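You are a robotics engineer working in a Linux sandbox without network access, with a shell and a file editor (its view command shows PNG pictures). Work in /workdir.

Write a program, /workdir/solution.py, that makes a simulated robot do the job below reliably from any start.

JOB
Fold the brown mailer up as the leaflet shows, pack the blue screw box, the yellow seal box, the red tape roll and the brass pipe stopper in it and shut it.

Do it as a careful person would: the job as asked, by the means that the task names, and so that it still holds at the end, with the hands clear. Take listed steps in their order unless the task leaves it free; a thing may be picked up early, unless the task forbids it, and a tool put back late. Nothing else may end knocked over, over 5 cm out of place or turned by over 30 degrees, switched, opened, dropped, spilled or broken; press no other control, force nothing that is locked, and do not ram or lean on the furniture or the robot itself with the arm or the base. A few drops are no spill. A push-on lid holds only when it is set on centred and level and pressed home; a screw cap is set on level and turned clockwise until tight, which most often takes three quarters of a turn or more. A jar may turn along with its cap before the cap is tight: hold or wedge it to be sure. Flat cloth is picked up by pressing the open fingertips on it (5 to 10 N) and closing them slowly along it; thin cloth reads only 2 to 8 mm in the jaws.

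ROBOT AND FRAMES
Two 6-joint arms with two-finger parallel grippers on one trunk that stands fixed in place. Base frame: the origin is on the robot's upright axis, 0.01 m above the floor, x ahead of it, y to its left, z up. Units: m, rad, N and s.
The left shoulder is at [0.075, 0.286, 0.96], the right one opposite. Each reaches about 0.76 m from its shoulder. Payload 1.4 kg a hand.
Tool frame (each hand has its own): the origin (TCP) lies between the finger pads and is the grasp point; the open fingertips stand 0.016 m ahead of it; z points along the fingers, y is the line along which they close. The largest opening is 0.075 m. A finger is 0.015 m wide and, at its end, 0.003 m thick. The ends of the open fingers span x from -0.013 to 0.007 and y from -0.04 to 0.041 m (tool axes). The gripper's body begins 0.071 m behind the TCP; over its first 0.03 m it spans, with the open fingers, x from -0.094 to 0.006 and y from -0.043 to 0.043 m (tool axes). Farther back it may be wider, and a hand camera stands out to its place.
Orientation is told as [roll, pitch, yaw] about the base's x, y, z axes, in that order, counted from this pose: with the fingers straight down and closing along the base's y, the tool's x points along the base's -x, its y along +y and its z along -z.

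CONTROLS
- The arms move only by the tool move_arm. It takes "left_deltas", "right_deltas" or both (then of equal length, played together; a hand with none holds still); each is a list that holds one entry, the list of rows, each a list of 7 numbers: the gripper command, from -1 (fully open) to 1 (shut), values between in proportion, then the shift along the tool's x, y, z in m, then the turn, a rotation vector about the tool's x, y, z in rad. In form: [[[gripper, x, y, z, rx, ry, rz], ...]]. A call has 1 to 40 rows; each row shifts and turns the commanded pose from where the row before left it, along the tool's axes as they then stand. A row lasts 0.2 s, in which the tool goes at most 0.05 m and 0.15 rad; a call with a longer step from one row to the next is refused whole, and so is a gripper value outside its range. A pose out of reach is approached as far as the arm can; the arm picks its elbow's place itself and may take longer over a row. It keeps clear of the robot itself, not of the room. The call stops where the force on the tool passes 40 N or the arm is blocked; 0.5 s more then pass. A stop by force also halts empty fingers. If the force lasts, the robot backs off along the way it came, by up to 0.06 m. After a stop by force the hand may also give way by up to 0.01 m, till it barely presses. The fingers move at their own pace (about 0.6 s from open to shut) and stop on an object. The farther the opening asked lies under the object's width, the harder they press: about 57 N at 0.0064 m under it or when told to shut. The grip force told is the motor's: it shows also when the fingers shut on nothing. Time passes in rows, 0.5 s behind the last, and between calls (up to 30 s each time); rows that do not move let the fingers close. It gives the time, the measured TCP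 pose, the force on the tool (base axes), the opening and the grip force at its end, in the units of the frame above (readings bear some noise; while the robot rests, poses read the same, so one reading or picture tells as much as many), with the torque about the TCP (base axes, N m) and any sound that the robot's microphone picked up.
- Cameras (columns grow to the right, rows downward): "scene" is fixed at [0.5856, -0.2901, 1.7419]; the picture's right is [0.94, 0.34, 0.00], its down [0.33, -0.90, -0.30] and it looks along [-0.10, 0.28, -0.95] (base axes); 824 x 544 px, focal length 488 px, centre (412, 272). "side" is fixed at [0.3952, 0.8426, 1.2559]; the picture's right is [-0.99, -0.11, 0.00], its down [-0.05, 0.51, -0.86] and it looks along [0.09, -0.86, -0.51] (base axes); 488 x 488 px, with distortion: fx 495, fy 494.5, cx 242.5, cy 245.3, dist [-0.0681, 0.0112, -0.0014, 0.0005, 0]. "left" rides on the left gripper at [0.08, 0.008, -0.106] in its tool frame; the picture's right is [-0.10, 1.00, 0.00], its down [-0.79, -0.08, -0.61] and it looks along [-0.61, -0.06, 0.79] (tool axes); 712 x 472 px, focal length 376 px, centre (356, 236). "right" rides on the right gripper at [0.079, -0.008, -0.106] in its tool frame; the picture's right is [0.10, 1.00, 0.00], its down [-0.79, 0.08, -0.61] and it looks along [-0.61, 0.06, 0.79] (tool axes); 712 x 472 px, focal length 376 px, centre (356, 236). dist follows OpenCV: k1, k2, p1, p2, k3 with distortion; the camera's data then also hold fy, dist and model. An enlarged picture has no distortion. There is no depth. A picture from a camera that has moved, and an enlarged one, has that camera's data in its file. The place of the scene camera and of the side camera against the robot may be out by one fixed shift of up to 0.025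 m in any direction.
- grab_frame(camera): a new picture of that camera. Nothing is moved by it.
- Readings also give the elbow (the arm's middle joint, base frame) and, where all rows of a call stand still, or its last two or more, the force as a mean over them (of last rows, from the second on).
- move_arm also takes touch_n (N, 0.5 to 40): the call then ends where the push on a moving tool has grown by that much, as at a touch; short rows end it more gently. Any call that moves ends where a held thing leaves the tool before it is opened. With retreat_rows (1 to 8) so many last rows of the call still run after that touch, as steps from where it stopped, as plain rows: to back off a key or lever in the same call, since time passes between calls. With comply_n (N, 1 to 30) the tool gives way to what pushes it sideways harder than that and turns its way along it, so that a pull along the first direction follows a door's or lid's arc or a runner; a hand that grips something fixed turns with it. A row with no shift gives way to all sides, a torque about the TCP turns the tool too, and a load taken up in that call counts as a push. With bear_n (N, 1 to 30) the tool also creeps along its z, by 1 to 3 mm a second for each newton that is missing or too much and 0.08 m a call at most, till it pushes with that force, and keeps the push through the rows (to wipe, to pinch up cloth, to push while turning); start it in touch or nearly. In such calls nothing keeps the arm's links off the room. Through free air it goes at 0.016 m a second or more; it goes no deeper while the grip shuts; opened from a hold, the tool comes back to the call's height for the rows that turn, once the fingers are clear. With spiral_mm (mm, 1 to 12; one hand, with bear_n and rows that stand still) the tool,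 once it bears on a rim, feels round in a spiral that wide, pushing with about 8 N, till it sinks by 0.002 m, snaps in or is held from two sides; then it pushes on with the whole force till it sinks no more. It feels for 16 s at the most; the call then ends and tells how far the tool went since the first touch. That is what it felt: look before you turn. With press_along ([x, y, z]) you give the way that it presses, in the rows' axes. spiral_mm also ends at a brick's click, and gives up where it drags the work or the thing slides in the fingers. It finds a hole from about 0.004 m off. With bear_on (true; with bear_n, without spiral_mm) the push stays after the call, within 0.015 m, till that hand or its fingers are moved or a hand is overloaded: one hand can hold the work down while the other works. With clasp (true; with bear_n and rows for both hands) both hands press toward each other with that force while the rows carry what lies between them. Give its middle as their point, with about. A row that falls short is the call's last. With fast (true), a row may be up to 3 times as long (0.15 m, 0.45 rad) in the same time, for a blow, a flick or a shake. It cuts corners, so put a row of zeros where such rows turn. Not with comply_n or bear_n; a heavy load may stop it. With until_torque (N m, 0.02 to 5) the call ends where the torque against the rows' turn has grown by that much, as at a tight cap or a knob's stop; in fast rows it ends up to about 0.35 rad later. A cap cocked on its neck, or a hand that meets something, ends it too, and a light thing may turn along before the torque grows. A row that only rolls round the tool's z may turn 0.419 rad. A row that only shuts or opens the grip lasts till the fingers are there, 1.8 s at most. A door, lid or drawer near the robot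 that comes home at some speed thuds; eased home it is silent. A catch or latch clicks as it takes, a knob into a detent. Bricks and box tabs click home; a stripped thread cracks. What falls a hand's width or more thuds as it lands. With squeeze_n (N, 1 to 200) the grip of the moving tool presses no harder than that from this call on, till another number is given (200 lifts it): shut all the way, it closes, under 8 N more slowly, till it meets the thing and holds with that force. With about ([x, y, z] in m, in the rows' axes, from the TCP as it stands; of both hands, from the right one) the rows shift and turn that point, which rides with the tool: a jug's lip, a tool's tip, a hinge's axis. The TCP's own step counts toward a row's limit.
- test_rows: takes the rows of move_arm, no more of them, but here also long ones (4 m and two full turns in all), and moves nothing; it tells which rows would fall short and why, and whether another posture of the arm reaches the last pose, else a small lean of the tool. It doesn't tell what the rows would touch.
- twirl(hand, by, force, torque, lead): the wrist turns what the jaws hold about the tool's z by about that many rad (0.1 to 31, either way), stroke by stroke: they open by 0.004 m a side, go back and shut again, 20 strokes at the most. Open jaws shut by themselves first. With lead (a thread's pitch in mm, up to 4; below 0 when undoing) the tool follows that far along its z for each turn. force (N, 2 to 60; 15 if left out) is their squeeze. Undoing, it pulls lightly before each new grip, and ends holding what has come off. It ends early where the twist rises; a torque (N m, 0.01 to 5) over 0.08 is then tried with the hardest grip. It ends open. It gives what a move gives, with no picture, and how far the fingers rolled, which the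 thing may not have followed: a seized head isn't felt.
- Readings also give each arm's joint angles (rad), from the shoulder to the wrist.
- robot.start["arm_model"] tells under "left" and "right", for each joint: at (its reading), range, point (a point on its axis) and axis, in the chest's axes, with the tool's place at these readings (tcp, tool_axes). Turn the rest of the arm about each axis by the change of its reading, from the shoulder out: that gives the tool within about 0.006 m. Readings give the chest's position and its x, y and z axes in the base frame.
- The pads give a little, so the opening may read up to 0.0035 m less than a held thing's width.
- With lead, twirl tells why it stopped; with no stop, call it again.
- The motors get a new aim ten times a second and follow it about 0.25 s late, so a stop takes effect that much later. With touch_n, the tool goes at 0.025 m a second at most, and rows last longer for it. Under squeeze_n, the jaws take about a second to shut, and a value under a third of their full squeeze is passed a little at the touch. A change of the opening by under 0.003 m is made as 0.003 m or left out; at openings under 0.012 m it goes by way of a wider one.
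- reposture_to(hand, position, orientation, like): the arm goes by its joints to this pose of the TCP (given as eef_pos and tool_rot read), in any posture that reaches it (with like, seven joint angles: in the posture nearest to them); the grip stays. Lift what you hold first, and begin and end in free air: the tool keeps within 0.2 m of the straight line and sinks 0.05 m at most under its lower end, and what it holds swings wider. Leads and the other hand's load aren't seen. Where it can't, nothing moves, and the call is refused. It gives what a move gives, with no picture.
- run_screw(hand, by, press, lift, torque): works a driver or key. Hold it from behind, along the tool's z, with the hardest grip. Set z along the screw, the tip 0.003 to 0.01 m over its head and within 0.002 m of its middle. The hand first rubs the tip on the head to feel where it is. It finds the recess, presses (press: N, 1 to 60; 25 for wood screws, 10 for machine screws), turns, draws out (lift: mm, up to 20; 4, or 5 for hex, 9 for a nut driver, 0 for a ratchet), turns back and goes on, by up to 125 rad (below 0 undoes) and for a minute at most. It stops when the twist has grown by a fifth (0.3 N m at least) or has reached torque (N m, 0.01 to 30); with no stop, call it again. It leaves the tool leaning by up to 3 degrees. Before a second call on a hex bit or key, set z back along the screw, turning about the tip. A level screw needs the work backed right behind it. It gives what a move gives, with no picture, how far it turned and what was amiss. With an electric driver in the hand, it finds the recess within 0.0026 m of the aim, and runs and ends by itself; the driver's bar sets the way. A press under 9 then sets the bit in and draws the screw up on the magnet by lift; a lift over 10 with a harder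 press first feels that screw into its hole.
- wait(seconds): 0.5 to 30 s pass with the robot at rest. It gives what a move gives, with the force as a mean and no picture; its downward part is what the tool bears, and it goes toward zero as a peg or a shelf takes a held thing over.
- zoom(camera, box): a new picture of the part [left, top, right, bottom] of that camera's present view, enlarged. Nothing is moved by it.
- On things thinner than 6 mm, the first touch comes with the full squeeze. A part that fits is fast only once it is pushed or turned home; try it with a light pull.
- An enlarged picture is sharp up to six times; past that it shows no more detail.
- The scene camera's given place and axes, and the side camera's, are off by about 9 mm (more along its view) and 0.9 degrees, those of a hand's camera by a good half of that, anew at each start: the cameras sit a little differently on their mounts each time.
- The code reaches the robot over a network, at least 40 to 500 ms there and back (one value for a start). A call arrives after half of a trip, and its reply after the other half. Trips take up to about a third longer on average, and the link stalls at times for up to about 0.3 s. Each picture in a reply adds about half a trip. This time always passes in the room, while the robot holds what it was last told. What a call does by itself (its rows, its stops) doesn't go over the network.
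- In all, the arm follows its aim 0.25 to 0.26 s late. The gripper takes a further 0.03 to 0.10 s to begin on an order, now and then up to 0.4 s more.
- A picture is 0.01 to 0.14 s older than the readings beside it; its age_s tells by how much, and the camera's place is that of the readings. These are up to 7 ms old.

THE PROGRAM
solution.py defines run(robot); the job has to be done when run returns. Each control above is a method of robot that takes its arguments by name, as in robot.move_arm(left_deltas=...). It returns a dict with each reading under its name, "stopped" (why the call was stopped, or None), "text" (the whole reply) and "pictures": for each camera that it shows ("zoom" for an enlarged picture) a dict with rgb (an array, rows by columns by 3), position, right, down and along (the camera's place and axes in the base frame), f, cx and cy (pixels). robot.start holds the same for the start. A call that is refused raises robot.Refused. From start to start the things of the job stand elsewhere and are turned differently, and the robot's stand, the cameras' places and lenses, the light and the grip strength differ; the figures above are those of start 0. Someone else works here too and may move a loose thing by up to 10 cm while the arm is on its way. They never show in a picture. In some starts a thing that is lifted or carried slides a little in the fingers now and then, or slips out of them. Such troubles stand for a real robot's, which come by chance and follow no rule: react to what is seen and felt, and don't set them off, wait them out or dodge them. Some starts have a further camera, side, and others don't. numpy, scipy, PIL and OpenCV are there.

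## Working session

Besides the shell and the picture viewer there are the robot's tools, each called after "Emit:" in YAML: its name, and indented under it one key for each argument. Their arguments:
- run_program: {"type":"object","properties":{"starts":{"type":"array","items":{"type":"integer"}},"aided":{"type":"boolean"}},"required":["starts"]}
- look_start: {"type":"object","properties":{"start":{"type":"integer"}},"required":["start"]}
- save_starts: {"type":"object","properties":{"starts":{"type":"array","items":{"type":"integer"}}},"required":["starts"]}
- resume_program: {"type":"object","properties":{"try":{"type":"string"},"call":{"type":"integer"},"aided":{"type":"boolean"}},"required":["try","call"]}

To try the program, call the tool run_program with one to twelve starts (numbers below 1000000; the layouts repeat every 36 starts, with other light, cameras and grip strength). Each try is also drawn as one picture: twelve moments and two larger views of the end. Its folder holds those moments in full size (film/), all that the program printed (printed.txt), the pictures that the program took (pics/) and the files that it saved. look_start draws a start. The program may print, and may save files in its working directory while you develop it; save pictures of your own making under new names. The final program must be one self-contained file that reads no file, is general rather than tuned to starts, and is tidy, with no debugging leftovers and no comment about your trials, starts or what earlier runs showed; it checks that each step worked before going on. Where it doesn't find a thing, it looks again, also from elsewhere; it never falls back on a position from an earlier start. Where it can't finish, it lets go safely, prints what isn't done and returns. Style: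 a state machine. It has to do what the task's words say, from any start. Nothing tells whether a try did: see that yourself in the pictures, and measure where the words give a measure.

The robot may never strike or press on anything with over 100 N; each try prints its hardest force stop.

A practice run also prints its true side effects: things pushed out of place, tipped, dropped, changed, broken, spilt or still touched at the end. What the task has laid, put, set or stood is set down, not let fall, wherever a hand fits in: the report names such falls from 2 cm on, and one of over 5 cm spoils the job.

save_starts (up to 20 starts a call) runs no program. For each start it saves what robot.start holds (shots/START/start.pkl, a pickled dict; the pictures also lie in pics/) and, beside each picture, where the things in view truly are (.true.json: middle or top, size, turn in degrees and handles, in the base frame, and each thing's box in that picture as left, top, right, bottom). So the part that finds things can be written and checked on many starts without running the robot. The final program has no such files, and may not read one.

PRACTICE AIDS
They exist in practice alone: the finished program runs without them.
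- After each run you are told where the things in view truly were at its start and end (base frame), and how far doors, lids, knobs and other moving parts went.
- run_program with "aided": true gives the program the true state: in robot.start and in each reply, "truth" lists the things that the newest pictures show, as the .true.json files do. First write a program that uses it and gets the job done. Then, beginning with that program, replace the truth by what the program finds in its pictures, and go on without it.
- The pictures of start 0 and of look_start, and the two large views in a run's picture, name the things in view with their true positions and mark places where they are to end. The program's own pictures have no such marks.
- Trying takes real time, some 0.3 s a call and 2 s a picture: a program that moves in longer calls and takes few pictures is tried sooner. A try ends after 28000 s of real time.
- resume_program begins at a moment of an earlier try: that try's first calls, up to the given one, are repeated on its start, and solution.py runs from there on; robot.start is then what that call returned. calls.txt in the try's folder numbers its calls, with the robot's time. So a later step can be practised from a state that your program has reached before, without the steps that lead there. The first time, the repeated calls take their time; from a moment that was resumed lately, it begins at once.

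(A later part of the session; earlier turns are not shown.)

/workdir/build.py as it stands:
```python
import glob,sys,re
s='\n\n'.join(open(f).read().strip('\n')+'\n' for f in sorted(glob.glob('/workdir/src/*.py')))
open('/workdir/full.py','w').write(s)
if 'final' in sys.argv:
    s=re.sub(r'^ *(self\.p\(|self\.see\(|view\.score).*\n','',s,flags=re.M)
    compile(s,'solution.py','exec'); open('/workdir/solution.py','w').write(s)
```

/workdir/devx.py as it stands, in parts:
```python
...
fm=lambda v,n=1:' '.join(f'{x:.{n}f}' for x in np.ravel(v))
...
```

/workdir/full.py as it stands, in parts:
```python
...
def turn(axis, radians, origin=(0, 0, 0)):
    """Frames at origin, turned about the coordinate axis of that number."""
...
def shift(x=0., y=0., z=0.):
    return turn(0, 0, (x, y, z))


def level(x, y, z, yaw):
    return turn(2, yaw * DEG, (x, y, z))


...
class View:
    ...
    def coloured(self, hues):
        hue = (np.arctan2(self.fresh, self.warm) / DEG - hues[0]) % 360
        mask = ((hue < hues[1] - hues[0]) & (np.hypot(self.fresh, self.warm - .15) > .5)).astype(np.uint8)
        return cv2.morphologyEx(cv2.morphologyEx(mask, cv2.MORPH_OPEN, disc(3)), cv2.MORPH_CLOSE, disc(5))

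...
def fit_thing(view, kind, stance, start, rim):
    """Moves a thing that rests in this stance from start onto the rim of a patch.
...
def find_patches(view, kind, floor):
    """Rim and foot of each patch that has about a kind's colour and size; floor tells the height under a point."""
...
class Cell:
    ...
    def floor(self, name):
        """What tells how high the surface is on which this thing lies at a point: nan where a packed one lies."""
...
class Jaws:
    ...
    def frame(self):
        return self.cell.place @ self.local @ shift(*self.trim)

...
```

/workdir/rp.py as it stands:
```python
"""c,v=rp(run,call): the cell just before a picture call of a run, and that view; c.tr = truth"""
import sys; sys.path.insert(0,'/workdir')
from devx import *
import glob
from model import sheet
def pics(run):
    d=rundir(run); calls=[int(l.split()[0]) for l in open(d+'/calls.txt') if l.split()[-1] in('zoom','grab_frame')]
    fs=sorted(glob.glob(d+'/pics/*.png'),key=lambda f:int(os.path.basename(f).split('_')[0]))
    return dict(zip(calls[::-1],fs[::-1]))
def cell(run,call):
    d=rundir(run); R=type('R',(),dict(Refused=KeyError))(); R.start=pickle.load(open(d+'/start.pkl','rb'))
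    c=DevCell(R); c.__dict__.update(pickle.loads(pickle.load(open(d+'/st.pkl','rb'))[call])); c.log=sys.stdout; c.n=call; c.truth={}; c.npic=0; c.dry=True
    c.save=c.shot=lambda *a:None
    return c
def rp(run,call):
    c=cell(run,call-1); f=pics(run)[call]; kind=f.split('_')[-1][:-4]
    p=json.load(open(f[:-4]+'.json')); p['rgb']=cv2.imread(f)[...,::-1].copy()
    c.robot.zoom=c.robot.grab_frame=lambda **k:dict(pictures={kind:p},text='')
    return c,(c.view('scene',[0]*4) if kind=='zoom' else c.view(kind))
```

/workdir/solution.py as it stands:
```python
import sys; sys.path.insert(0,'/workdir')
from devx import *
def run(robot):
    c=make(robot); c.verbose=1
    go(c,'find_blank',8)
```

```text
truly, at the start (base frame, m): brown mailer middle [0.274, 0.173, 0.76], turned -40.0 degrees; blue screw box middle [0.659, -0.024, 0.771], turned 66.0 degrees; brown mailer inside top [0.276, 0.176, 0.762], turned -40.0 degrees; yellow seal box middle [0.579, -0.052, 0.771], turned 66.0 degrees; red tape roll middle [0.685, -0.112, 0.771], turned 62.0 degrees; brass pipe stopper middle [0.728, -0.05, 0.773], turned 62.0 degrees; brown mailer right front ear middle [0.306, 0.032, 0.76], turned to -0.0 degrees (shut 90.0, open 0.0); brown mailer back wall middle [0.331, 0.242, 0.76], turned to -0.0 degrees (shut 90.0, open 0.0); brown mailer front wall middle [0.217, 0.105, 0.76], turned to 0.0 degrees (shut 90.0, open 0.0); brown mailer right outer wall middle [0.371, 0.092, 0.76], turned to -0.0 degrees (shut 90.0, open 0.0); brown mailer right inner wall middle [0.425, 0.047, 0.76], turned to 0.0 degrees (shut 90.0, open 0.0); brown mailer right wall top middle [0.398, 0.069, 0.76], turned to 0.0 degrees (shut 90.0, open 0.0); brown mailer right back ear middle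 [0.418, 0.167, 0.76], turned to 0.0 degrees (shut 90.0, open 0.0); brown mailer left outer wall middle [0.177, 0.254, 0.76], turned to -0.0 degrees (shut 90.0, open 0.0); brown mailer left back ear middle [0.241, 0.314, 0.76], turned to 0.0 degrees (shut 90.0, open 0.0); brown mailer lid middle [0.387, 0.309, 0.76], turned to -0.0 degrees (shut 90.0, open 0.0)
truly, at the end (base frame, m): brown mailer middle [0.375, 0.047, 0.76], turned -95.0 degrees; blue screw box middle [0.403, 0.09, 0.77], turned 176.0 degrees; brown mailer inside top [0.379, 0.047, 0.762], turned -95.0 degrees; yellow seal box middle [0.4, 0.005, 0.77], turned 175.0 degrees; red tape roll middle [0.356, 0.053, 0.77], turned 95.0 degrees; brass pipe stopper middle [0.349, 0.005, 0.772], turned 55.0 degrees; brown mailer left wall top middle [0.382, 0.137, 0.825], turned to 90.6 degrees (shut 90.0, open 0.0); brown mailer left outer wall middle [0.383, 0.14, 0.793], turned to 89.6 degrees (shut 90.0, open 0.0); brown mailer left inner wall middle [0.382, 0.133, 0.793], turned to 88.8 degrees (shut 90.0, open 0.0); brown mailer left lid wing middle [0.382, 0.123, 0.8], turned to 103.2 degrees (shut 90.0, open 0.0); brown mailer left back ear middle [0.413, 0.135, 0.791], turned to 89.5 degrees (shut 90.0, open 0.0); mailer leaflet middle [0.567, 0.45, 0.891], turned -49.0 degrees; brown mailer front wall middle [0.318, 0.052, 0.793], turned to 89.3 degrees (shut 90.0, open 0.0); brown mailer tuck flap middle [0.321, 0.052, 0.792], turned to 88.3 degrees (shut 90.0, open 0.0); brown mailer lid middle [0.376, 0.047, 0.823], turned to 91.3 degrees (shut 90.0, open 0.0); brown mailer right wall top middle [0.368, -0.043, 0.825], turned to 89.5 degrees (shut 90.0, open 0.0)
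truly, parts that move: brown mailer right front ear turns from 90 (shut) to 0 (open) degrees: -0 at the start, -21.5 to 159.3 on the way, 89.5 at the end; brown mailer back wall turns from 90 (shut) to 0 (open) degrees: -0 at the start, -0 to 91.1 on the way, 91.1 at the end; brown mailer front wall turns from 90 (shut) to 0 (open) degrees: 0 at the start, 0 to 145.8 on the way, 89.3 at the end; brown mailer right outer wall turns from 90 (shut) to 0 (open) degrees: -0 at the start, -0.1 to 90.5 on the way, 89.6 at the end; brown mailer right inner wall turns from 90 (shut) to 0 (open) degrees: 0 at the start, 0 to 137.3 on the way, 89.9 at the end; brown mailer right wall top turns from 90 (shut) to 0 (open) degrees: 0 at the start, -3.4 to 91.6 on the way, 89.5 at the end; brown mailer right back ear turns from 90 (shut) to 0 (open) degrees: 0 at the start, 0 to 168.7 on the way, 89.6 at the end; brown mailer left outer wall turns from 90 (shut) to 0 (open) degrees: -0 at the start, -0 to 90.5 on the way, 89.6 at the end
The mailer is folded, packed and shut.

start 1022: the program ran to its end; ended at 1562 s after 548 calls; force stops 0; side effects: none; picture: runs/152_start1022/film.png
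truly, at the start (base frame, m): brown mailer middle [0.319, 0.146, 0.749], turned -68.0 degrees; blue screw box middle [0.603, -0.211, 0.76], turned -155.0 degrees; brown mailer inside top [0.322, 0.147, 0.751], turned -68.0 degrees; yellow seal box middle [0.682, -0.241, 0.76], turned -155.0 degrees; red tape roll middle [0.639, -0.127, 0.76], turned -159.0 degrees; brass pipe stopper middle [0.567, -0.146, 0.762], turned -159.0 degrees; brown mailer right inner wall middle [0.394, -0.036, 0.749], turned to 0.0 degrees (shut 90.0, open 0.0); brown mailer front wall middle [0.237, 0.112, 0.749], turned to 0.0 degrees (shut 90.0, open 0.0); brown mailer right wall top middle [0.381, -0.004, 0.749], turned to 0.0 degrees (shut 90.0, open 0.0); brown mailer back wall middle [0.401, 0.18, 0.749], turned to -0.0 degrees (shut 90.0, open 0.0); brown mailer right outer wall middle [0.367, 0.029, 0.749], turned to -0.0 degrees (shut 90.0, open 0.0); brown mailer right front ear middle [0.282, 0.006, 0.749], turned to -0.0 degrees (shut 90.0, open 0.0); brown mailer left outer wall middle [0.271, 0.262, 0.749], turned to -0.0 degrees (shut 90.0, open 0.0); brown mailer left front ear middle [0.194, 0.219, 0.749], turned to -0.0 degrees (shut 90.0, open 0.0); brown mailer right back ear middle [0.444, 0.073, 0.749], turned to 0.0 degrees (shut 90.0, open 0.0); brown mailer left back ear middle [0.356, 0.286, 0.749], turned to 0.0 degrees (shut 90.0, open 0.0)
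truly, at the end (base frame, m): brown mailer middle [0.359, 0.048, 0.749], turned -98.0 degrees; blue screw box middle [0.389, 0.09, 0.759], turned 173.0 degrees; brown mailer inside top [0.363, 0.047, 0.751], turned -98.0 degrees; yellow seal box middle [0.381, 0.008, 0.759], turned 172.0 degrees; red tape roll middle [0.342, 0.056, 0.759], turned 147.0 degrees; brass pipe stopper middle [0.332, 0.008, 0.761], turned 172.0 degrees; brown mailer left front ear middle [0.341, 0.142, 0.781], turned to 89.5 degrees (shut 90.0, open 0.0); brown mailer left wall top middle [0.372, 0.137, 0.814], turned to 90.2 degrees (shut 90.0, open 0.0); brown mailer left outer wall middle [0.373, 0.141, 0.782], turned to 89.6 degrees (shut 90.0, open 0.0); brown mailer left inner wall middle [0.372, 0.133, 0.782], turned to 89.2 degrees (shut 90.0, open 0.0); brown mailer left lid wing middle [0.371, 0.123, 0.789], turned to 103.2 degrees (shut 90.0, open 0.0); brown mailer left back ear middle [0.403, 0.133, 0.78], turned to 89.5 degrees (shut 90.0, open 0.0); brown mailer front wall middle [0.303, 0.056, 0.782], turned to 89.3 degrees (shut 90.0, open 0.0); brown mailer tuck flap middle [0.306, 0.056, 0.781], turned to 88.3 degrees (shut 90.0, open 0.0); brown mailer lid middle [0.359, 0.048, 0.812], turned to 91.3 degrees (shut 90.0, open 0.0); brown mailer right wall top middle [0.346, -0.041, 0.814], turned to 90.1 degrees (shut 90.0, open 0.0)
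truly, parts that move: brown mailer right inner wall turns from 90 (shut) to 0 (open) degrees: 0 at the start, 0 to 140 on the way, 89.2 at the end; brown mailer front wall turns from 90 (shut) to 0 (open) degrees: 0 at the start, 0 to 146.3 on the way, 89.3 at the end; brown mailer right wall top turns from 90 (shut) to 0 (open) degrees: 0 at the start, -2.9 to 92.3 on the way, 90.1 at the end; brown mailer back wall turns from 90 (shut) to 0 (open) degrees: -0 at the start, -0.2 to 91.1 on the way, 91.1 at the end; brown mailer right outer wall turns from 90 (shut) to 0 (open) degrees: -0 at the start, -0.1 to 90.5 on the way, 89.6 at the end; brown mailer right front ear turns from 90 (shut) to 0 (open) degrees: -0 at the start, -22.9 to 159.9 on the way, 89.5 at the end; brown mailer left outer wall turns from 90 (shut) to 0 (open) degrees: -0 at the start, -0.1 to 90.5 on the way, 89.6 at the end; brown mailer left front ear turns from 90 (shut) to 0 (open) degrees: -0 at the start, -22.9 to 159.1 on the way, 89.5 at the end
The mailer is folded, packed and shut.

start 1023: the program ran to its end; ended at 1522 s after 547 calls; force stops 1, the hardest at 40 N; side effects: none; picture: runs/152_start1023/film.png
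truly, at the start (base frame, m): brown mailer middle [0.362, 0.045, 0.756], turned -73.0 degrees; blue screw box middle [0.676, -0.213, 0.767], turned -30.0 degrees; brown mailer inside top [0.365, 0.046, 0.758], turned -73.0 degrees; yellow seal box middle [0.656, -0.131, 0.767], turned -30.0 degrees; red tape roll middle [0.586, -0.231, 0.767], turned -34.0 degrees; brass pipe stopper middle [0.643, -0.279, 0.769], turned -34.0 degrees; brown mailer front wall middle [0.277, 0.019, 0.756], turned to 0.0 degrees (shut 90.0, open 0.0); brown mailer left front ear middle [0.244, 0.13, 0.756], turned to -0.0 degrees (shut 90.0, open 0.0); brown mailer right inner wall middle [0.419, -0.143, 0.756], turned to 0.0 degrees (shut 90.0, open 0.0); brown mailer right front ear middle [0.311, -0.09, 0.756], turned to -0.0 degrees (shut 90.0, open 0.0); brown mailer right wall top middle [0.409, -0.11, 0.756], turned to 0.0 degrees (shut 90.0, open 0.0); brown mailer left outer wall middle [0.325, 0.166, 0.756], turned to -0.0 degrees (shut 90.0, open 0.0); brown mailer right outer wall middle [0.398, -0.075, 0.756], turned to -0.0 degrees (shut 90.0, open 0.0); brown mailer left wall top middle [0.314, 0.2, 0.756], turned to 0.0 degrees (shut 90.0, open 0.0); brown mailer back wall middle [0.447, 0.071, 0.756], turned to -0.0 degrees (shut 90.0, open 0.0); brown mailer left inner wall middle [0.304, 0.234, 0.756], turned to 0.0 degrees (shut 90.0, open 0.0)
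truly, at the end (base frame, m): brown mailer middle [0.358, 0.046, 0.756], turned -98.0 degrees; blue screw box middle [0.386, 0.085, 0.766], turned -7.0 degrees; brown mailer inside top [0.362, 0.045, 0.758], turned -98.0 degrees; yellow seal box middle [0.378, 0.005, 0.766], turned -7.0 degrees; red tape roll middle [0.34, 0.052, 0.766], turned -44.0 degrees; brass pipe stopper middle [0.331, 0.004, 0.768], turned -68.0 degrees; brown mailer left front ear middle [0.339, 0.139, 0.788], turned to 89.5 degrees (shut 90.0, open 0.0); brown mailer left wall top middle [0.371, 0.135, 0.821], turned to 89.0 degrees (shut 90.0, open 0.0); brown mailer left outer wall middle [0.371, 0.138, 0.789], turned to 89.6 degrees (shut 90.0, open 0.0); brown mailer left inner wall middle [0.37, 0.131, 0.79], turned to 90.3 degrees (shut 90.0, open 0.0); brown mailer left lid wing middle [0.37, 0.121, 0.796], turned to 103.2 degrees (shut 90.0, open 0.0); brown mailer left back ear middle [0.401, 0.131, 0.787], turned to 89.5 degrees (shut 90.0, open 0.0); brown mailer front wall middle [0.302, 0.054, 0.789], turned to 89.3 degrees (shut 90.0, open 0.0); brown mailer tuck flap middle [0.305, 0.053, 0.788], turned to 88.2 degrees (shut 90.0, open 0.0); brown mailer right wall top middle [0.346, -0.044, 0.821], turned to 90.1 degrees (shut 90.0, open 0.0); brown mailer right front ear middle [0.314, -0.039, 0.788], turned to 89.5 degrees (shut 90.0, open 0.0)
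truly, parts that move: brown mailer front wall turns from 90 (shut) to 0 (open) degrees: 0 at the start, 0 to 147.3 on the way, 89.3 at the end; brown mailer left front ear turns from 90 (shut) to 0 (open) degrees: -0 at the start, -25.7 to 159.1 on the way, 89.5 at the end; brown mailer right inner wall turns from 90 (shut) to 0 (open) degrees: 0 at the start, 0 to 131.4 on the way, 89.3 at the end; brown mailer right front ear turns from 90 (shut) to 0 (open) degrees: -0 at the start, -25.7 to 157.5 on the way, 89.5 at the end; brown mailer right wall top turns from 90 (shut) to 0 (open) degrees: 0 at the start, -3.4 to 91.9 on the way, 90.1 at the end; brown mailer left outer wall turns from 90 (shut) to 0 (open) degrees: -0 at the start, -0.1 to 90.4 on the way, 89.6 at the end; brown mailer right outer wall turns from 90 (shut) to 0 (open) degrees: -0 at the start, -0.1 to 90.4 on the way, 89.6 at the end; brown mailer left wall top turns from 90 (shut) to 0 (open) degrees: 0 at the start, -3.8 to 90.6 on the way, 89 at the end
Setback in lift_edges: stopped in row 10 (left hand): the force on the tool passed its limit at 40 N (the readings are from after the stop); the commanded pose is now the measured one
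The mailer is folded, packed and shut.

start 1024: the program ran to its end; ended at 1959 s after 605 calls; force stops 0; side effects: none; picture: runs/152_start1024/film.png
truly, at the start (base frame, m): brown mailer middle [0.356, 0.179, 0.75], turned -33.0 degrees; blue screw box middle [0.648, -0.071, 0.76], turned -132.0 degrees; brown mailer inside top [0.358, 0.182, 0.751], turned -33.0 degrees; yellow seal box middle [0.733, -0.068, 0.76], turned -132.0 degrees; red tape roll middle [0.649, 0.02, 0.76], turned -136.0 degrees; brass pipe stopper middle [0.59, -0.025, 0.762], turned -136.0 degrees; brown mailer front wall middle [0.308, 0.104, 0.75], turned to 0.0 degrees (shut 90.0, open 0.0); brown mailer left front ear middle [0.212, 0.167, 0.75], turned to -0.0 degrees (shut 90.0, open 0.0); brown mailer left outer wall middle [0.25, 0.247, 0.75], turned to -0.0 degrees (shut 90.0, open 0.0); brown mailer right front ear middle [0.405, 0.043, 0.75], turned to -0.0 degrees (shut 90.0, open 0.0); brown mailer back wall middle [0.404, 0.254, 0.75], turned to -0.0 degrees (shut 90.0, open 0.0); brown mailer left wall top middle [0.22, 0.267, 0.75], turned to 0.0 degrees (shut 90.0, open 0.0); brown mailer right outer wall middle [0.462, 0.11, 0.75], turned to -0.0 degrees (shut 90.0, open 0.0); brown mailer left back ear middle [0.307, 0.315, 0.75], turned to 0.0 degrees (shut 90.0, open 0.0); brown mailer left inner wall middle [0.19, 0.286, 0.75], turned to 0.0 degrees (shut 90.0, open 0.0); brown mailer right wall top middle [0.492, 0.091, 0.75], turned to 0.0 degrees (shut 90.0, open 0.0)
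truly, at the end (base frame, m): brown mailer middle [0.377, 0.076, 0.75], turned -97.0 degrees; blue screw box middle [0.407, 0.12, 0.759], turned 173.0 degrees; brown mailer inside top [0.381, 0.075, 0.751], turned -97.0 degrees; yellow seal box middle [0.399, 0.032, 0.759], turned 174.0 degrees; red tape roll middle [0.362, 0.083, 0.759], turned -142.0 degrees; brass pipe stopper middle [0.348, 0.033, 0.761], turned 178.0 degrees; brown mailer left front ear middle [0.357, 0.169, 0.781], turned to 89.5 degrees (shut 90.0, open 0.0); brown mailer left wall top middle [0.388, 0.165, 0.815], turned to 90.1 degrees (shut 90.0, open 0.0); brown mailer left outer wall middle [0.389, 0.169, 0.782], turned to 89.6 degrees (shut 90.0, open 0.0); brown mailer left inner wall middle [0.388, 0.162, 0.783], turned to 89.2 degrees (shut 90.0, open 0.0); brown mailer left lid wing middle [0.388, 0.152, 0.789], turned to 103.2 degrees (shut 90.0, open 0.0); brown mailer left back ear middle [0.419, 0.162, 0.78], turned to 89.5 degrees (shut 90.0, open 0.0); brown mailer front wall middle [0.321, 0.083, 0.782], turned to 89.4 degrees (shut 90.0, open 0.0); brown mailer tuck flap middle [0.324, 0.082, 0.781], turned to 88.2 degrees (shut 90.0, open 0.0); brown mailer lid middle [0.378, 0.076, 0.812], turned to 91.4 degrees (shut 90.0, open 0.0)
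truly, parts that move: brown mailer front wall turns from 90 (shut) to 0 (open) degrees: 0 at the start, 0 to 147.2 on the way, 89.4 at the end; brown mailer left front ear turns from 90 (shut) to 0 (open) degrees: -0 at the start, -25.4 to 159.5 on the way, 89.5 at the end; brown mailer left outer wall turns from 90 (shut) to 0 (open) degrees: -0 at the start, -0.1 to 90.4 on the way, 89.6 at the end; brown mailer right front ear turns from 90 (shut) to 0 (open) degrees: -0 at the start, -25.4 to 156.7 on the way, 89.5 at the end; brown mailer back wall turns from 90 (shut) to 0 (open) degrees: -0 at the start, -0.2 to 91 on the way, 91 at the end; brown mailer left wall top turns from 90 (shut) to 0 (open) degrees: 0 at the start, -3.8 to 91.9 on the way, 90.1 at the end; brown mailer right outer wall turns from 90 (shut) to 0 (open) degrees: -0 at the start, -0.1 to 90.4 on the way, 89.6 at the end; brown mailer left back ear turns from 90 (shut) to 0 (open) degrees: 0 at the start, 0 to 157.5 on the way, 89.5 at the end
The mailer is folded, packed and shut.

start 1025: the program ran to its end; ended at 1632 s after 538 calls; force stops 0; side effects: none; picture: runs/152_start1025/film.png
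truly, at the start (base frame, m): brown mailer middle [0.4, 0.046, 0.748], turned -78.0 degrees; blue screw box middle [0.754, -0.18, 0.759], turned -16.0 degrees; brown mailer inside top [0.404, 0.047, 0.75], turned -78.0 degrees; yellow seal box middle [0.715, -0.106, 0.759], turned -16.0 degrees; red tape roll middle [0.672, -0.22, 0.759], turned -20.0 degrees; brass pipe stopper middle [0.739, -0.252, 0.761], turned -20.0 degrees; brown mailer front wall middle [0.313, 0.027, 0.748], turned to 0.0 degrees (shut 90.0, open 0.0); brown mailer left front ear middle [0.29, 0.14, 0.748], turned to -0.0 degrees (shut 90.0, open 0.0); brown mailer right inner wall middle [0.441, -0.147, 0.748], turned to 0.0 degrees (shut 90.0, open 0.0); brown mailer right front ear middle [0.338, -0.085, 0.748], turned to -0.0 degrees (shut 90.0, open 0.0); brown mailer right wall top middle [0.434, -0.112, 0.748], turned to 0.0 degrees (shut 90.0, open 0.0); brown mailer right outer wall middle [0.426, -0.077, 0.748], turned to -0.0 degrees (shut 90.0, open 0.0); brown mailer left outer wall middle [0.373, 0.169, 0.748], turned to -0.0 degrees (shut 90.0, open 0.0); brown mailer left wall top middle [0.366, 0.204, 0.748], turned to 0.0 degrees (shut 90.0, open 0.0); brown mailer left inner wall middle [0.358, 0.239, 0.748], turned to 0.0 degrees (shut 90.0, open 0.0); brown mailer right back ear middle [0.51, -0.048, 0.748], turned to 0.0 degrees (shut 90.0, open 0.0)
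truly, at the end (base frame, m): brown mailer middle [0.364, 0.046, 0.748], turned -98.0 degrees; blue screw box middle [0.392, 0.087, 0.758], turned -7.0 degrees; brown mailer inside top [0.368, 0.045, 0.75], turned -98.0 degrees; yellow seal box middle [0.395, 0.011, 0.758], turned -97.0 degrees; red tape roll middle [0.344, 0.012, 0.758], turned -42.0 degrees; brass pipe stopper middle [0.345, 0.094, 0.76], turned -8.0 degrees; brown mailer left front ear middle [0.345, 0.139, 0.78], turned to 89.5 degrees (shut 90.0, open 0.0); brown mailer left wall top middle [0.376, 0.135, 0.813], turned to 90.4 degrees (shut 90.0, open 0.0); brown mailer left outer wall middle [0.377, 0.138, 0.781], turned to 89.6 degrees (shut 90.0, open 0.0); brown mailer left inner wall middle [0.376, 0.131, 0.781], turned to 89.0 degrees (shut 90.0, open 0.0); brown mailer left lid wing middle [0.376, 0.121, 0.788], turned to 103.2 degrees (shut 90.0, open 0.0); brown mailer left back ear middle [0.407, 0.131, 0.779], turned to 89.5 degrees (shut 90.0, open 0.0); brown mailer right wall top middle [0.352, -0.044, 0.813], turned to 89.1 degrees (shut 90.0, open 0.0); brown mailer right front ear middle [0.321, -0.039, 0.78], turned to 89.5 degrees (shut 90.0, open 0.0); brown mailer front wall middle [0.308, 0.053, 0.781], turned to 89.2 degrees (shut 90.0, open 0.0); brown mailer tuck flap middle [0.311, 0.053, 0.78], turned to 88.3 degrees (shut 90.0, open 0.0)
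truly, parts that move: brown mailer front wall turns from 90 (shut) to 0 (open) degrees: 0 at the start, 0 to 147.1 on the way, 89.2 at the end; brown mailer left front ear turns from 90 (shut) to 0 (open) degrees: -0 at the start, -25.1 to 160.6 on the way, 89.5 at the end; brown mailer right inner wall turns from 90 (shut) to 0 (open) degrees: 0 at the start, 0 to 139.5 on the way, 90.3 at the end; brown mailer right front ear turns from 90 (shut) to 0 (open) degrees: -0 at the start, -25.1 to 159.8 on the way, 89.5 at the end; brown mailer right wall top turns from 90 (shut) to 0 (open) degrees: 0 at the start, -3.2 to 90.9 on the way, 89.1 at the end; brown mailer right outer wall turns from 90 (shut) to 0 (open) degrees: -0 at the start, -0.1 to 90.4 on the way, 89.6 at the end; brown mailer left outer wall turns from 90 (shut) to 0 (open) degrees: -0 at the start, -0.1 to 90.4 on the way, 89.6 at the end; brown mailer left wall top turns from 90 (shut) to 0 (open) degrees: 0 at the start, -3.7 to 91.9 on the way, 90.4 at the end
The mailer is folded, packed and shut.

start 1026: the program ran to its end; ended at 1740 s after 569 calls; force stops 0; side effects: none; picture: runs/152_start1026/film.png
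truly, at the start (base frame, m): brown mailer middle [0.334, 0.157, 0.76], turned -57.0 degrees; blue screw box middle [0.541, -0.129, 0.771], turned 156.0 degrees; brown mailer inside top [0.337, 0.159, 0.762], turned -57.0 degrees; yellow seal box middle [0.569, -0.209, 0.771], turned 156.0 degrees; red tape roll middle [0.628, -0.102, 0.771], turned 152.0 degrees; brass pipe stopper middle [0.566, -0.06, 0.773], turned 152.0 degrees; brown mailer front wall middle [0.259, 0.109, 0.76], turned to 0.0 degrees (shut 90.0, open 0.0); brown mailer right front ear middle [0.323, 0.013, 0.76], turned to -0.0 degrees (shut 90.0, open 0.0); brown mailer right outer wall middle [0.402, 0.052, 0.76], turned to -0.0 degrees (shut 90.0, open 0.0); brown mailer back wall middle [0.409, 0.206, 0.76], turned to -0.0 degrees (shut 90.0, open 0.0); brown mailer left front ear middle [0.198, 0.206, 0.76], turned to -0.0 degrees (shut 90.0, open 0.0); brown mailer left outer wall middle [0.265, 0.263, 0.76], turned to -0.0 degrees (shut 90.0, open 0.0); brown mailer right wall top middle [0.422, 0.022, 0.76], turned to 0.0 degrees (shut 90.0, open 0.0); brown mailer right back ear middle [0.47, 0.109, 0.76], turned to 0.0 degrees (shut 90.0, open 0.0); brown mailer left wall top middle [0.245, 0.293, 0.76], turned to 0.0 degrees (shut 90.0, open 0.0); brown mailer right inner wall middle [0.441, -0.008, 0.76], turned to 0.0 degrees (shut 90.0, open 0.0)
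truly, at the end (base frame, m): brown mailer middle [0.367, 0.045, 0.76], turned -97.0 degrees; blue screw box middle [0.395, 0.088, 0.77], turned 173.0 degrees; brown mailer inside top [0.371, 0.044, 0.762], turned -97.0 degrees; yellow seal box middle [0.389, 0.004, 0.77], turned 173.0 degrees; red tape roll middle [0.353, 0.052, 0.77], turned 129.0 degrees; brass pipe stopper middle [0.339, 0.006, 0.772], turned 112.0 degrees; brown mailer left front ear middle [0.347, 0.138, 0.792], turned to 89.5 degrees (shut 90.0, open 0.0); brown mailer left wall top middle [0.378, 0.134, 0.825], turned to 90.0 degrees (shut 90.0, open 0.0); brown mailer left outer wall middle [0.379, 0.138, 0.793], turned to 89.6 degrees (shut 90.0, open 0.0); brown mailer left inner wall middle [0.378, 0.131, 0.793], turned to 89.3 degrees (shut 90.0, open 0.0); brown mailer left lid wing middle [0.378, 0.121, 0.8], turned to 103.2 degrees (shut 90.0, open 0.0); brown mailer left back ear middle [0.409, 0.131, 0.791], turned to 89.5 degrees (shut 90.0, open 0.0); brown mailer front wall middle [0.311, 0.052, 0.793], turned to 89.4 degrees (shut 90.0, open 0.0); brown mailer right wall top middle [0.357, -0.045, 0.825], turned to 89.7 degrees (shut 90.0, open 0.0); brown mailer tuck flap middle [0.314, 0.051, 0.792], turned to 88.2 degrees (shut 90.0, open 0.0); brown mailer right front ear middle [0.325, -0.041, 0.792], turned to 89.5 degrees (shut 90.0, open 0.0)
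truly, parts that move: brown mailer front wall turns from 90 (shut) to 0 (open) degrees: 0 at the start, 0 to 147.3 on the way, 89.4 at the end; brown mailer right front ear turns from 90 (shut) to 0 (open) degrees: -0 at the start, -25.5 to 157.2 on the way, 89.5 at the end; brown mailer right outer wall turns from 90 (shut) to 0 (open) degrees: -0 at the start, -0.1 to 90.5 on the way, 89.6 at the end; brown mailer back wall turns from 90 (shut) to 0 (open) degrees: -0 at the start, -0.2 to 91 on the way, 91 at the end; brown mailer left front ear turns from 90 (shut) to 0 (open) degrees: -0 at the start, -25.5 to 159.1 on the way, 89.5 at the end; brown mailer left outer wall turns from 90 (shut) to 0 (open) degrees: -0 at the start, -0 to 90.4 on the way, 89.6 at the end; brown mailer right wall top turns from 90 (shut) to 0 (open) degrees: 0 at the start, -3.1 to 91.3 on the way, 89.7 at the end; brown mailer right back ear turns from 90 (shut) to 0 (open) degrees: 0 at the start, 0 to 170.1 on the way, 89.5 at the end
The mailer is folded, packed and shut.

start 1027: the program ran to its end; ended at 1762 s after 557 calls; force stops 0; side effects: none; picture: runs/152_start1027/film.png
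truly, at the start (base frame, m): brown mailer middle [0.297, 0.177, 0.743], turned -34.0 degrees; blue screw box middle [0.648, -0.022, 0.753], turned 81.0 degrees; brown mailer inside top [0.299, 0.18, 0.744], turned -34.0 degrees; yellow seal box middle [0.578, -0.07, 0.753], turned 81.0 degrees; red tape roll middle [0.697, -0.099, 0.753], turned 77.0 degrees; brass pipe stopper middle [0.721, -0.029, 0.755], turned 77.0 degrees; brown mailer right front ear middle [0.343, 0.04, 0.743], turned to -0.0 degrees (shut 90.0, open 0.0); brown mailer front wall middle [0.247, 0.104, 0.743], turned to 0.0 degrees (shut 90.0, open 0.0); brown mailer back wall middle [0.347, 0.251, 0.743], turned to -0.0 degrees (shut 90.0, open 0.0); brown mailer left outer wall middle [0.193, 0.248, 0.743], turned to -0.0 degrees (shut 90.0, open 0.0); brown mailer right outer wall middle [0.401, 0.106, 0.743], turned to -0.0 degrees (shut 90.0, open 0.0); brown mailer left front ear middle [0.152, 0.169, 0.743], turned to -0.0 degrees (shut 90.0, open 0.0); brown mailer left back ear middle [0.251, 0.314, 0.743], turned to 0.0 degrees (shut 90.0, open 0.0); brown mailer right back ear middle [0.441, 0.185, 0.743], turned to 0.0 degrees (shut 90.0, open 0.0); brown mailer left wall top middle [0.163, 0.268, 0.743], turned to 0.0 degrees (shut 90.0, open 0.0); brown mailer right wall top middle [0.431, 0.086, 0.743], turned to 0.0 degrees (shut 90.0, open 0.0)
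truly, at the end (base frame, m): brown mailer middle [0.376, 0.045, 0.743], turned -96.0 degrees; blue screw box middle [0.395, 0.091, 0.752], turned 168.0 degrees; brown mailer inside top [0.38, 0.044, 0.744], turned -96.0 degrees; yellow seal box middle [0.398, 0.0, 0.752], turned 173.0 degrees; red tape roll middle [0.358, 0.048, 0.752], turned 105.0 degrees; brass pipe stopper middle [0.347, 0.0, 0.754], turned 112.0 degrees; brown mailer left front ear middle [0.354, 0.138, 0.774], turned to 89.5 degrees (shut 90.0, open 0.0); brown mailer left wall top middle [0.385, 0.134, 0.808], turned to 90.2 degrees (shut 90.0, open 0.0); brown mailer left outer wall middle [0.386, 0.138, 0.776], turned to 89.6 degrees (shut 90.0, open 0.0); brown mailer left inner wall middle [0.385, 0.131, 0.776], turned to 89.1 degrees (shut 90.0, open 0.0); brown mailer left lid wing middle [0.385, 0.121, 0.782], turned to 103.2 degrees (shut 90.0, open 0.0); brown mailer right wall top middle [0.366, -0.045, 0.808], turned to 89.1 degrees (shut 90.0, open 0.0); brown mailer left back ear middle [0.416, 0.131, 0.774], turned to 89.5 degrees (shut 90.0, open 0.0); brown mailer right front ear middle [0.335, -0.041, 0.774], turned to 89.5 degrees (shut 90.0, open 0.0); brown mailer right outer wall middle [0.366, -0.048, 0.776], turned to 89.6 degrees (shut 90.0, open 0.0)
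truly, parts that move: brown mailer right front ear turns from 90 (shut) to 0 (open) degrees: -0 at the start, -27.4 to 159.9 on the way, 89.5 at the end; brown mailer front wall turns from 90 (shut) to 0 (open) degrees: 0 at the start, 0 to 146.9 on the way, 89.3 at the end; brown mailer back wall turns from 90 (shut) to 0 (open) degrees: -0 at the start, -0.2 to 91.1 on the way, 91.1 at the end; brown mailer left outer wall turns from 90 (shut) to 0 (open) degrees: -0 at the start, -0.1 to 90.5 on the way, 89.6 at the end; brown mailer right outer wall turns from 90 (shut) to 0 (open) degrees: -0 at the start, -0.1 to 90.4 on the way, 89.6 at the end; brown mailer left front ear turns from 90 (shut) to 0 (open) degrees: -0 at the start, -24.5 to 159.2 on the way, 89.5 at the end; brown mailer left back ear turns from 90 (shut) to 0 (open) degrees: 0 at the start, 0 to 160.9 on the way, 89.5 at the end; brown mailer right back ear turns from 90 (shut) to 0 (open) degrees: 0 at the start, 0 to 167.3 on the way, 89.5 at the end
The mailer is folded, packed and shut.

start 1028: the program ran to its end; ended at 1564 s after 535 calls; force stops 0; side effects: none; picture: runs/152_start1028/film.png
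truly, at the start (base frame, m): brown mailer middle [0.323, 0.13, 0.761], turned -52.0 degrees; blue screw box middle [0.643, -0.18, 0.772], turned -55.0 degrees; brown mailer inside top [0.327, 0.133, 0.763], turned -52.0 degrees; yellow seal box middle [0.66, -0.098, 0.772], turned -55.0 degrees; red tape roll middle [0.554, -0.158, 0.772], turned -59.0 degrees; brass pipe stopper middle [0.585, -0.226, 0.774], turned -59.0 degrees; brown mailer front wall middle [0.254, 0.075, 0.761], turned to 0.0 degrees (shut 90.0, open 0.0); brown mailer back wall middle [0.393, 0.185, 0.761], turned to -0.0 degrees (shut 90.0, open 0.0); brown mailer left outer wall middle [0.245, 0.229, 0.761], turned to -0.0 degrees (shut 90.0, open 0.0); brown mailer left front ear middle [0.183, 0.166, 0.761], turned to -0.0 degrees (shut 90.0, open 0.0); brown mailer right outer wall middle [0.401, 0.031, 0.761], turned to -0.0 degrees (shut 90.0, open 0.0); brown mailer left back ear middle [0.321, 0.275, 0.761], turned to 0.0 degrees (shut 90.0, open 0.0); brown mailer right front ear middle [0.326, -0.014, 0.761], turned to -0.0 degrees (shut 90.0, open 0.0); brown mailer left wall top middle [0.223, 0.257, 0.761], turned to 0.0 degrees (shut 90.0, open 0.0); brown mailer right back ear middle [0.463, 0.094, 0.761], turned to 0.0 degrees (shut 90.0, open 0.0); brown mailer right wall top middle [0.424, 0.003, 0.761], turned to 0.0 degrees (shut 90.0, open 0.0)
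truly, at the end (base frame, m): brown mailer middle [0.364, 0.047, 0.761], turned -96.0 degrees; blue screw box middle [0.405, 0.079, 0.771], turned -95.0 degrees; brown mailer inside top [0.368, 0.047, 0.763], turned -96.0 degrees; yellow seal box middle [0.344, 0.019, 0.771], turned -92.0 degrees; red tape roll middle [0.39, 0.014, 0.771], turned -134.0 degrees; brass pipe stopper middle [0.368, 0.097, 0.773], turned -66.0 degrees; brown mailer left front ear middle [0.342, 0.14, 0.793], turned to 89.5 degrees (shut 90.0, open 0.0); brown mailer left wall top middle [0.373, 0.137, 0.827], turned to 89.4 degrees (shut 90.0, open 0.0); brown mailer left outer wall middle [0.374, 0.14, 0.794], turned to 89.6 degrees (shut 90.0, open 0.0); brown mailer left inner wall middle [0.373, 0.133, 0.795], turned to 90.0 degrees (shut 90.0, open 0.0); brown mailer left lid wing middle [0.373, 0.123, 0.801], turned to 103.2 degrees (shut 90.0, open 0.0); brown mailer left back ear middle [0.404, 0.134, 0.792], turned to 89.5 degrees (shut 90.0, open 0.0); brown mailer right wall top middle [0.354, -0.042, 0.827], turned to 89.7 degrees (shut 90.0, open 0.0); brown mailer right front ear middle [0.323, -0.039, 0.793], turned to 89.5 degrees (shut 90.0, open 0.0); brown mailer front wall middle [0.307, 0.054, 0.794], turned to 89.2 degrees (shut 90.0, open 0.0); brown mailer right outer wall middle [0.354, -0.046, 0.794], turned to 89.6 degrees (shut 90.0, open 0.0)
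truly, parts that move: brown mailer front wall turns from 90 (shut) to 0 (open) degrees: 0 at the start, 0 to 146.9 on the way, 89.2 at the end; brown mailer back wall turns from 90 (shut) to 0 (open) degrees: -0 at the start, -0.2 to 91.2 on the way, 91.1 at the end; brown mailer left outer wall turns from 90 (shut) to 0 (open) degrees: -0 at the start, -0.1 to 90.4 on the way, 89.6 at the end; brown mailer left front ear turns from 90 (shut) to 0 (open) degrees: -0 at the start, -24.5 to 159 on the way, 89.5 at the end; brown mailer right outer wall turns from 90 (shut) to 0 (open) degrees: -0 at the start, -0.1 to 90.5 on the way, 89.6 at the end; brown mailer left back ear turns from 90 (shut) to 0 (open) degrees: 0 at the start, 0 to 167.5 on the way, 89.5 at the end; brown mailer right front ear turns from 90 (shut) to 0 (open) degrees: -0 at the start, -24.5 to 159.5 on the way, 89.5 at the end; brown mailer left wall top turns from 90 (shut) to 0 (open) degrees: 0 at the start, -3.8 to 91.1 on the way, 89.4 at the end
Setback in pack_goods: the yellow seal box is still on the tray
The mailer is folded, packed and shut.

start 1029: the program ran to its end; ended at 1601 s after 577 calls; force stops 2, the hardest at 40 N; side effects: none; picture: runs/152_start1029/film.png
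truly, at the start (base frame, m): brown mailer middle [0.388, 0.072, 0.748], turned -29.0 degrees; blue screw box middle [0.659, -0.21, 0.758], turned -169.0 degrees; brown mailer inside top [0.39, 0.076, 0.749], turned -29.0 degrees; yellow seal box middle [0.727, -0.259, 0.758], turned -169.0 degrees; red tape roll middle [0.714, -0.138, 0.758], turned -173.0 degrees; brass pipe stopper middle [0.64, -0.139, 0.76], turned -173.0 degrees; brown mailer left outer wall middle [0.279, 0.134, 0.748], turned to -0.0 degrees (shut 90.0, open 0.0); brown mailer left front ear middle [0.245, 0.053, 0.748], turned to -0.0 degrees (shut 90.0, open 0.0); brown mailer front wall middle [0.345, -0.005, 0.748], turned to 0.0 degrees (shut 90.0, open 0.0); brown mailer left wall top middle [0.248, 0.152, 0.748], turned to 0.0 degrees (shut 90.0, open 0.0); brown mailer left back ear middle [0.331, 0.205, 0.748], turned to 0.0 degrees (shut 90.0, open 0.0); brown mailer back wall middle [0.432, 0.15, 0.748], turned to -0.0 degrees (shut 90.0, open 0.0); brown mailer left inner wall middle [0.217, 0.169, 0.748], turned to 0.0 degrees (shut 90.0, open 0.0); brown mailer right outer wall middle [0.498, 0.01, 0.748], turned to -0.0 degrees (shut 90.0, open 0.0); brown mailer left lid wing middle [0.383, 0.278, 0.748], turned to 0.0 degrees (shut 90.0, open 0.0); brown mailer right front ear middle [0.446, -0.06, 0.748], turned to -0.0 degrees (shut 90.0, open 0.0)
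truly, at the end (base frame, m): brown mailer middle [0.366, 0.049, 0.748], turned -97.0 degrees; blue screw box middle [0.392, 0.089, 0.757], turned 175.0 degrees; brown mailer inside top [0.37, 0.048, 0.749], turned -97.0 degrees; yellow seal box middle [0.388, 0.005, 0.757], turned 173.0 degrees; red tape roll middle [0.349, 0.055, 0.757], turned 167.0 degrees; brass pipe stopper middle [0.336, 0.007, 0.759], turned 171.0 degrees; brown mailer left front ear middle [0.346, 0.142, 0.779], turned to 89.5 degrees (shut 90.0, open 0.0); brown mailer left wall top middle [0.377, 0.138, 0.813], turned to 91.3 degrees (shut 90.0, open 0.0); brown mailer left outer wall middle [0.378, 0.141, 0.781], turned to 89.6 degrees (shut 90.0, open 0.0); brown mailer left inner wall middle [0.377, 0.134, 0.781], turned to 88.1 degrees (shut 90.0, open 0.0); brown mailer left lid wing middle [0.377, 0.124, 0.787], turned to 103.2 degrees (shut 90.0, open 0.0); brown mailer left back ear middle [0.408, 0.134, 0.779], turned to 89.5 degrees (shut 90.0, open 0.0); brown mailer front wall middle [0.309, 0.056, 0.78], turned to 89.3 degrees (shut 90.0, open 0.0); brown mailer tuck flap middle [0.312, 0.056, 0.779], turned to 88.3 degrees (shut 90.0, open 0.0); brown mailer lid middle [0.366, 0.049, 0.811], turned to 91.3 degrees (shut 90.0, open 0.0)
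truly, parts that move: brown mailer left outer wall turns from 90 (shut) to 0 (open) degrees: -0 at the start, -0 to 90.5 on the way, 89.6 at the end; brown mailer left front ear turns from 90 (shut) to 0 (open) degrees: -0 at the start, -25.3 to 158.2 on the way, 89.5 at the end; brown mailer front wall turns from 90 (shut) to 0 (open) degrees: 0 at the start, 0 to 147.2 on the way, 89.3 at the end; brown mailer left wall top turns from 90 (shut) to 0 (open) degrees: 0 at the start, -2.1 to 92.7 on the way, 91.3 at the end; brown mailer left back ear turns from 90 (shut) to 0 (open) degrees: 0 at the start, 0 to 165.2 on the way, 89.5 at the end; brown mailer back wall turns from 90 (shut) to 0 (open) degrees: -0 at the start, -0.2 to 91.1 on the way, 91.1 at the end; brown mailer left inner wall turns from 90 (shut) to 0 (open) degrees: 0 at the start, 0 to 138.4 on the way, 88.1 at the end; brown mailer right outer wall turns from 90 (shut) to 0 (open) degrees: -0 at the start, -0.1 to 90.4 on the way, 89.6 at the end
Setback in lift_edges: stopped in row 13 (left hand): the force on the tool passed its limit at 40 N (the readings are from after the stop); the commanded pose is now the measured one
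Setback in lift_edges: stopped in row 13 (left hand): the force on the tool passed its limit at 40 N (the readings are from after the stop); the commanded pose is now the measured one
The mailer is folded, packed and shut.
```

```bash
cd /workdir && cp -r src src_v18 && python3 build.py final && cp solution.py final_v18.py
for d in runs/152_*; do echo "${d##*start} $(grep '^V' $d/log.txt | tail -1 | cut -d'|' -f2) $(grep -o 'home \[[^]]*\]' $d/log.txt | tail -1) :$(grep '^close' $d/log.txt | awk '{printf " %s/%s/%s",$3,$4,$5}')"; done
echo; awk '/== .* bring_tray/{f=1} /== .* return_tray/{f=0} f' runs/152_start1028/log.txt | grep -v '^ c[0-9]* \(land\|straddle\|lay\|take\|draw\|pack\)' | cut -c1-170
```

```text
1010  llw103 l91 rlw102 tf88 home [ 1.9  0.6 -1.9] : 0.84/-0.9/-6.1 0.80/-2.2/-8.0 0.96/-1.5/-10.9 0.83/-0.4/-8.4
1019  liw88 llw103 lwt92 home [ 0.  -1.  -0.6] : 0.78/-0.9/-4.4 0.62/2.8/-5.7 0.95/3.4/-5.0 0.81/1.2/-5.2
1020  llw103 l91 tf88 home [ 0.1  1.5 -2.6] : 0.83/3.5/-9.5 0.78/-0.3/-5.2 0.95/2.1/-2.7 0.80/2.6/-6.1
1021  llw103 l91 tf88 home [ 1.9  1.  -2.3] : 0.83/0.2/-3.2 0.95/2.6/0.7 0.95/3.1/-5.7 0.80/3.4/-4.4
1022  llw103 l91 tf88 home [ 1.9  0.2 -1.4] : 0.75/5.8/-3.0 0.49/2.7/-3.9 0.92/4.1/-5.8 0.81/2.1/-4.8
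1023  llw103 tf88 home [ 0.1 -0.7 -1.9] : 0.88/-4.8/-7.0 0.47/-3.4/1.2 0.95/-2.1/-7.2 0.75/1.8/-2.1
1024  llw103 l91 tf88 home [ 0.2  1.2 -2.5] : 0.63/5.2/8.4 0.73/-2.1/-4.2 0.95/-2.1/1.2 0.91/1.6/3.3
1025  llw103 tf88 home [-0.   0.1 -1.7] : 0.75/-4.9/-9.4 0.38/-2.1/-9.5 0.91/-0.0/-8.3 0.76/-4.0/-14.3
1026  llw103 tf88 home [ 0.2  0.6 -2.5] : 0.77/-1.9/-2.7 0.76/-1.7/-3.3 0.97/-1.1/-5.8 0.85/1.7/-4.9
1027  llw103 home [ 0.4  0.9 -2.4] : 0.97/-3.7/-6.5 0.93/4.3/-2.2 0.93/2.9/-5.5 0.78/-0.5/-3.1
1028  llw103 home [-0.4  0.5 -2.2] : 0.57/3.7/-9.7 0.83/1.3/-12.2 0.75/0.2/-12.5 0.43/2.5/-8.3
1029  liw88 llw103 l91 tf88 home [ 0.8  0.6 -1.9] : 0.71/-0.1/1.2 0.64/-0.1/-2.8 0.96/-0.1/-3.0 0.85/-0.4/-4.1

== 342 bring_tray
  c343 travel err 0.9 -1.4 1.5 -1.2 -0.0 0.5
  c344 travel err 0.1 5.5 -8.0 -0.0 -2.1 -1.0
V65 c345 0.71/251 d 5 -1 -0 1 | 
tray 623 -156 -> 593 -172 right 0 0.36
 off [ 0.7 -2.5]
 lag -8 -5 4 |
 lag 0 1 2 |
== 364 pack_goods
V66 c365 0.81/249 d 0 0 0 0 | 
close 371 0.57 3.7 -9.7 lag -0.3
S68 c375 landed  @1 1 -1 y-0 t0
grip blue screw box right 38 56 32 55.4 1.7 3.9 4.1 -0 d -7 -5 0
S69 c382 set [-31.  34.   0.] 7  @2 2 -1 y-0 t0 blue:-33 39 10/1/0
== 382 pack_goods
V70 c384 0.72/254 d -0 1 -0 -0 | 
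== 385 pack_goods
V71 c386 0.72/253 d -0 0 0 -0 | 
close 392 0.83 1.3 -12.2 lag 0.8
S73 c396 landed  @2 0 -1 y-0 t0 blue:-33 39 10/1/0
grip red tape roll right 30 47 47 46.0 0.1 5.9 3.2 -0 d -3 -6 0
S74 c403 set [34.5 26.5  0. ] 12  @2 0 -1 y-0 t0 blue:-33 39 10/1/0 red:31 30 10/-39/0
== 403 pack_goods
V75 c405 0.72/254 d -0 -0 -0 -0 | 
close 411 0.75 0.2 -12.5 lag -0.5
S77 c415 landed  @2 1 -1 y-0 t0 blue:-33 39 10/1/0 red:31 30 10/-39/0
grip brass pipe stopper right 30 25 25 24.2 -0.1 4.2 4.6 -2 d -3 -5 0
  c419 travel err -3.5 1.0 -2.0 -0.3 -0.0 0.5
S78 c422 set [-46.5  -2.7   0. ] 2  @2 1 -1 y-0 t0 blue:-33 39 10/1/0 red:31 30 10/-39/0 brass:-49 -1 12/30/0
== 422 pack_goods
!! 425 the yellow seal box is still on the tray
   at pack_goods check_tray
S79 c426 failed  @2 1 -1 y-0 t0 blue:-33 39 10/1/0 red:31 30 10/-39/0 brass:-49 -1 12/30/0
== 426 pack_goods
V80 c427 0.71/252 d 0 0 0 0 | 
bring 424 101 -81 -> 405 106 -90 0.13
tow 1 left 0 0.50
  c429 travel err -2.0 -3.8 -0.5 1.1 -0.8 0.2
 lag -1 5 4 |
 lag 2 -0 1 |
  c434 travel err 0.3 -0.5 1.2 -1.3 0.0 0.8
V81 c435 0.79/287 d -2 -3 0 -1 | 
close 440 0.43 2.5 -8.3 lag 2.0
S83 c443 landed  @1 -0 -1 y-0 t0 blue:-34 38 10/1/0 red:31 31 10/-38/0 brass:-48 -2 12/30/0
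grip yellow seal box right 38 52 36 51.1 3.0 5.8 6.2 -1 d -7 -5 0
  c447 travel err -4.4 1.3 -2.8 -0.3 0.2 0.2
S84 c450 set [ 32.  -21.2   0. ] 19  @1 -0 -1 y-0 t0 blue:-34 38 10/1/0 yellow:31 -15 10/4/0 red:31 31 10/-38/0 brass:-48 -2 12/30/0
== 450 pack_goods
```

```bash
cd /workdir && python3 - <<'F'
from rp import *
c,v=rp('152/1028',385); name='yellow seal box'; kind=KINDS[name]
print(c.things[name].frame[:3,3],c.things[name].size,c.place[:3,3])
ims=[]
for run,call in (('152/1028',385),('152/1028',351),('152/1028',352)):
    try: c,v=rp(run,call)
    except Exception as e: print(call,e); continue
    for rim,foot in find_patches(v,kind,c.floor(name)):
        print(call,foot,[fm(max(fit_thing(v,kind,st,level(*foot,yaw)@shift(y=3),rim)[:2] for yaw in range(0,360,45)),2) for st in (np.eye(4),turn(0,np.pi),turn(0,np.pi/2),turn(1,np.pi/2))])
    im=v.rgb.copy(); cv2.drawContours(im,cv2.findContours(v.coloured(kind.hues),0,1)[0],-1,(255,0,255),1); ims.append(cv2.resize(im,(540,int(540*im.shape[0]/im.shape[1]))))
cv2.imwrite('pics/m.png',np.hstack(ims)[...,::-1])
F
sed -n 345,358p runs/152_start1028/calls.txt | tr '\n' ';'
```

```text
[388.9  58.7 763.7] [52. 36. 16.] [424.3 100.4 762.3]
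385 [393.7  62.7 763.7] ['0.30 0.37', '0.22 0.24', '0.15 0.15', '0.17 0.17']
385 [392.5  57.9 763.7] ['0.62 0.69', '0.40 0.42', '0.14 0.17', '0.18 0.19']
385 [389.8  69.2 763.7] ['0.16 0.18', '0.18 0.19', '-0.00 0.06', '0.04 0.08']
385 [394.8  53.6 763.7] ['0.61 0.61', '0.42 0.42', '0.38 0.38', '0.44 0.44']
351 [389.8  78.3 763.7] ['0.24 0.26', '0.24 0.26', '0.09 0.12', '0.14 0.16']
351 [667.2 -91.4 764.9] ['0.62 0.83', '0.28 0.39', '0.93 0.93', '0.54 0.54']
351 [390.   93.8 763.7] ['0.13 0.14', '0.14 0.15', '0.09 0.11', '0.07 0.09']
351 [386.8  87.5 763.7] ['0.16 0.17', '0.16 0.17', '0.06 0.08', '0.10 0.11']
352 [660.9 -96.1 764.9] ['0.98 0.98', '0.98 0.98', '0.19 0.19', '0.02 0.09']
352 [665.8 -91.5 764.9] ['0.59 0.81', '0.13 0.29', '0.94 0.94', '0.37 0.37']
352 [ 585.4 -224.   764.9] ['-0.10 0.27', '-0.21 0.12', '0.06 0.31', '0.27 0.45']
345 1017.7 s zoom;346 1019.3 s zoom;347 1019.8 s grab_frame;348 1020.2 s zoom;349 1020.9 s grab_frame;350 1021.4 s zoom;351 1022.4 s grab_frame;352 1022.8 s zoom;353 1023.4 s grab_frame;354 1023.8 s zoom;355 1024.2 s zoom;356 1031.5 s move_arm;357 1031.7 s grab_frame;358 1036.5 s move_arm;
```

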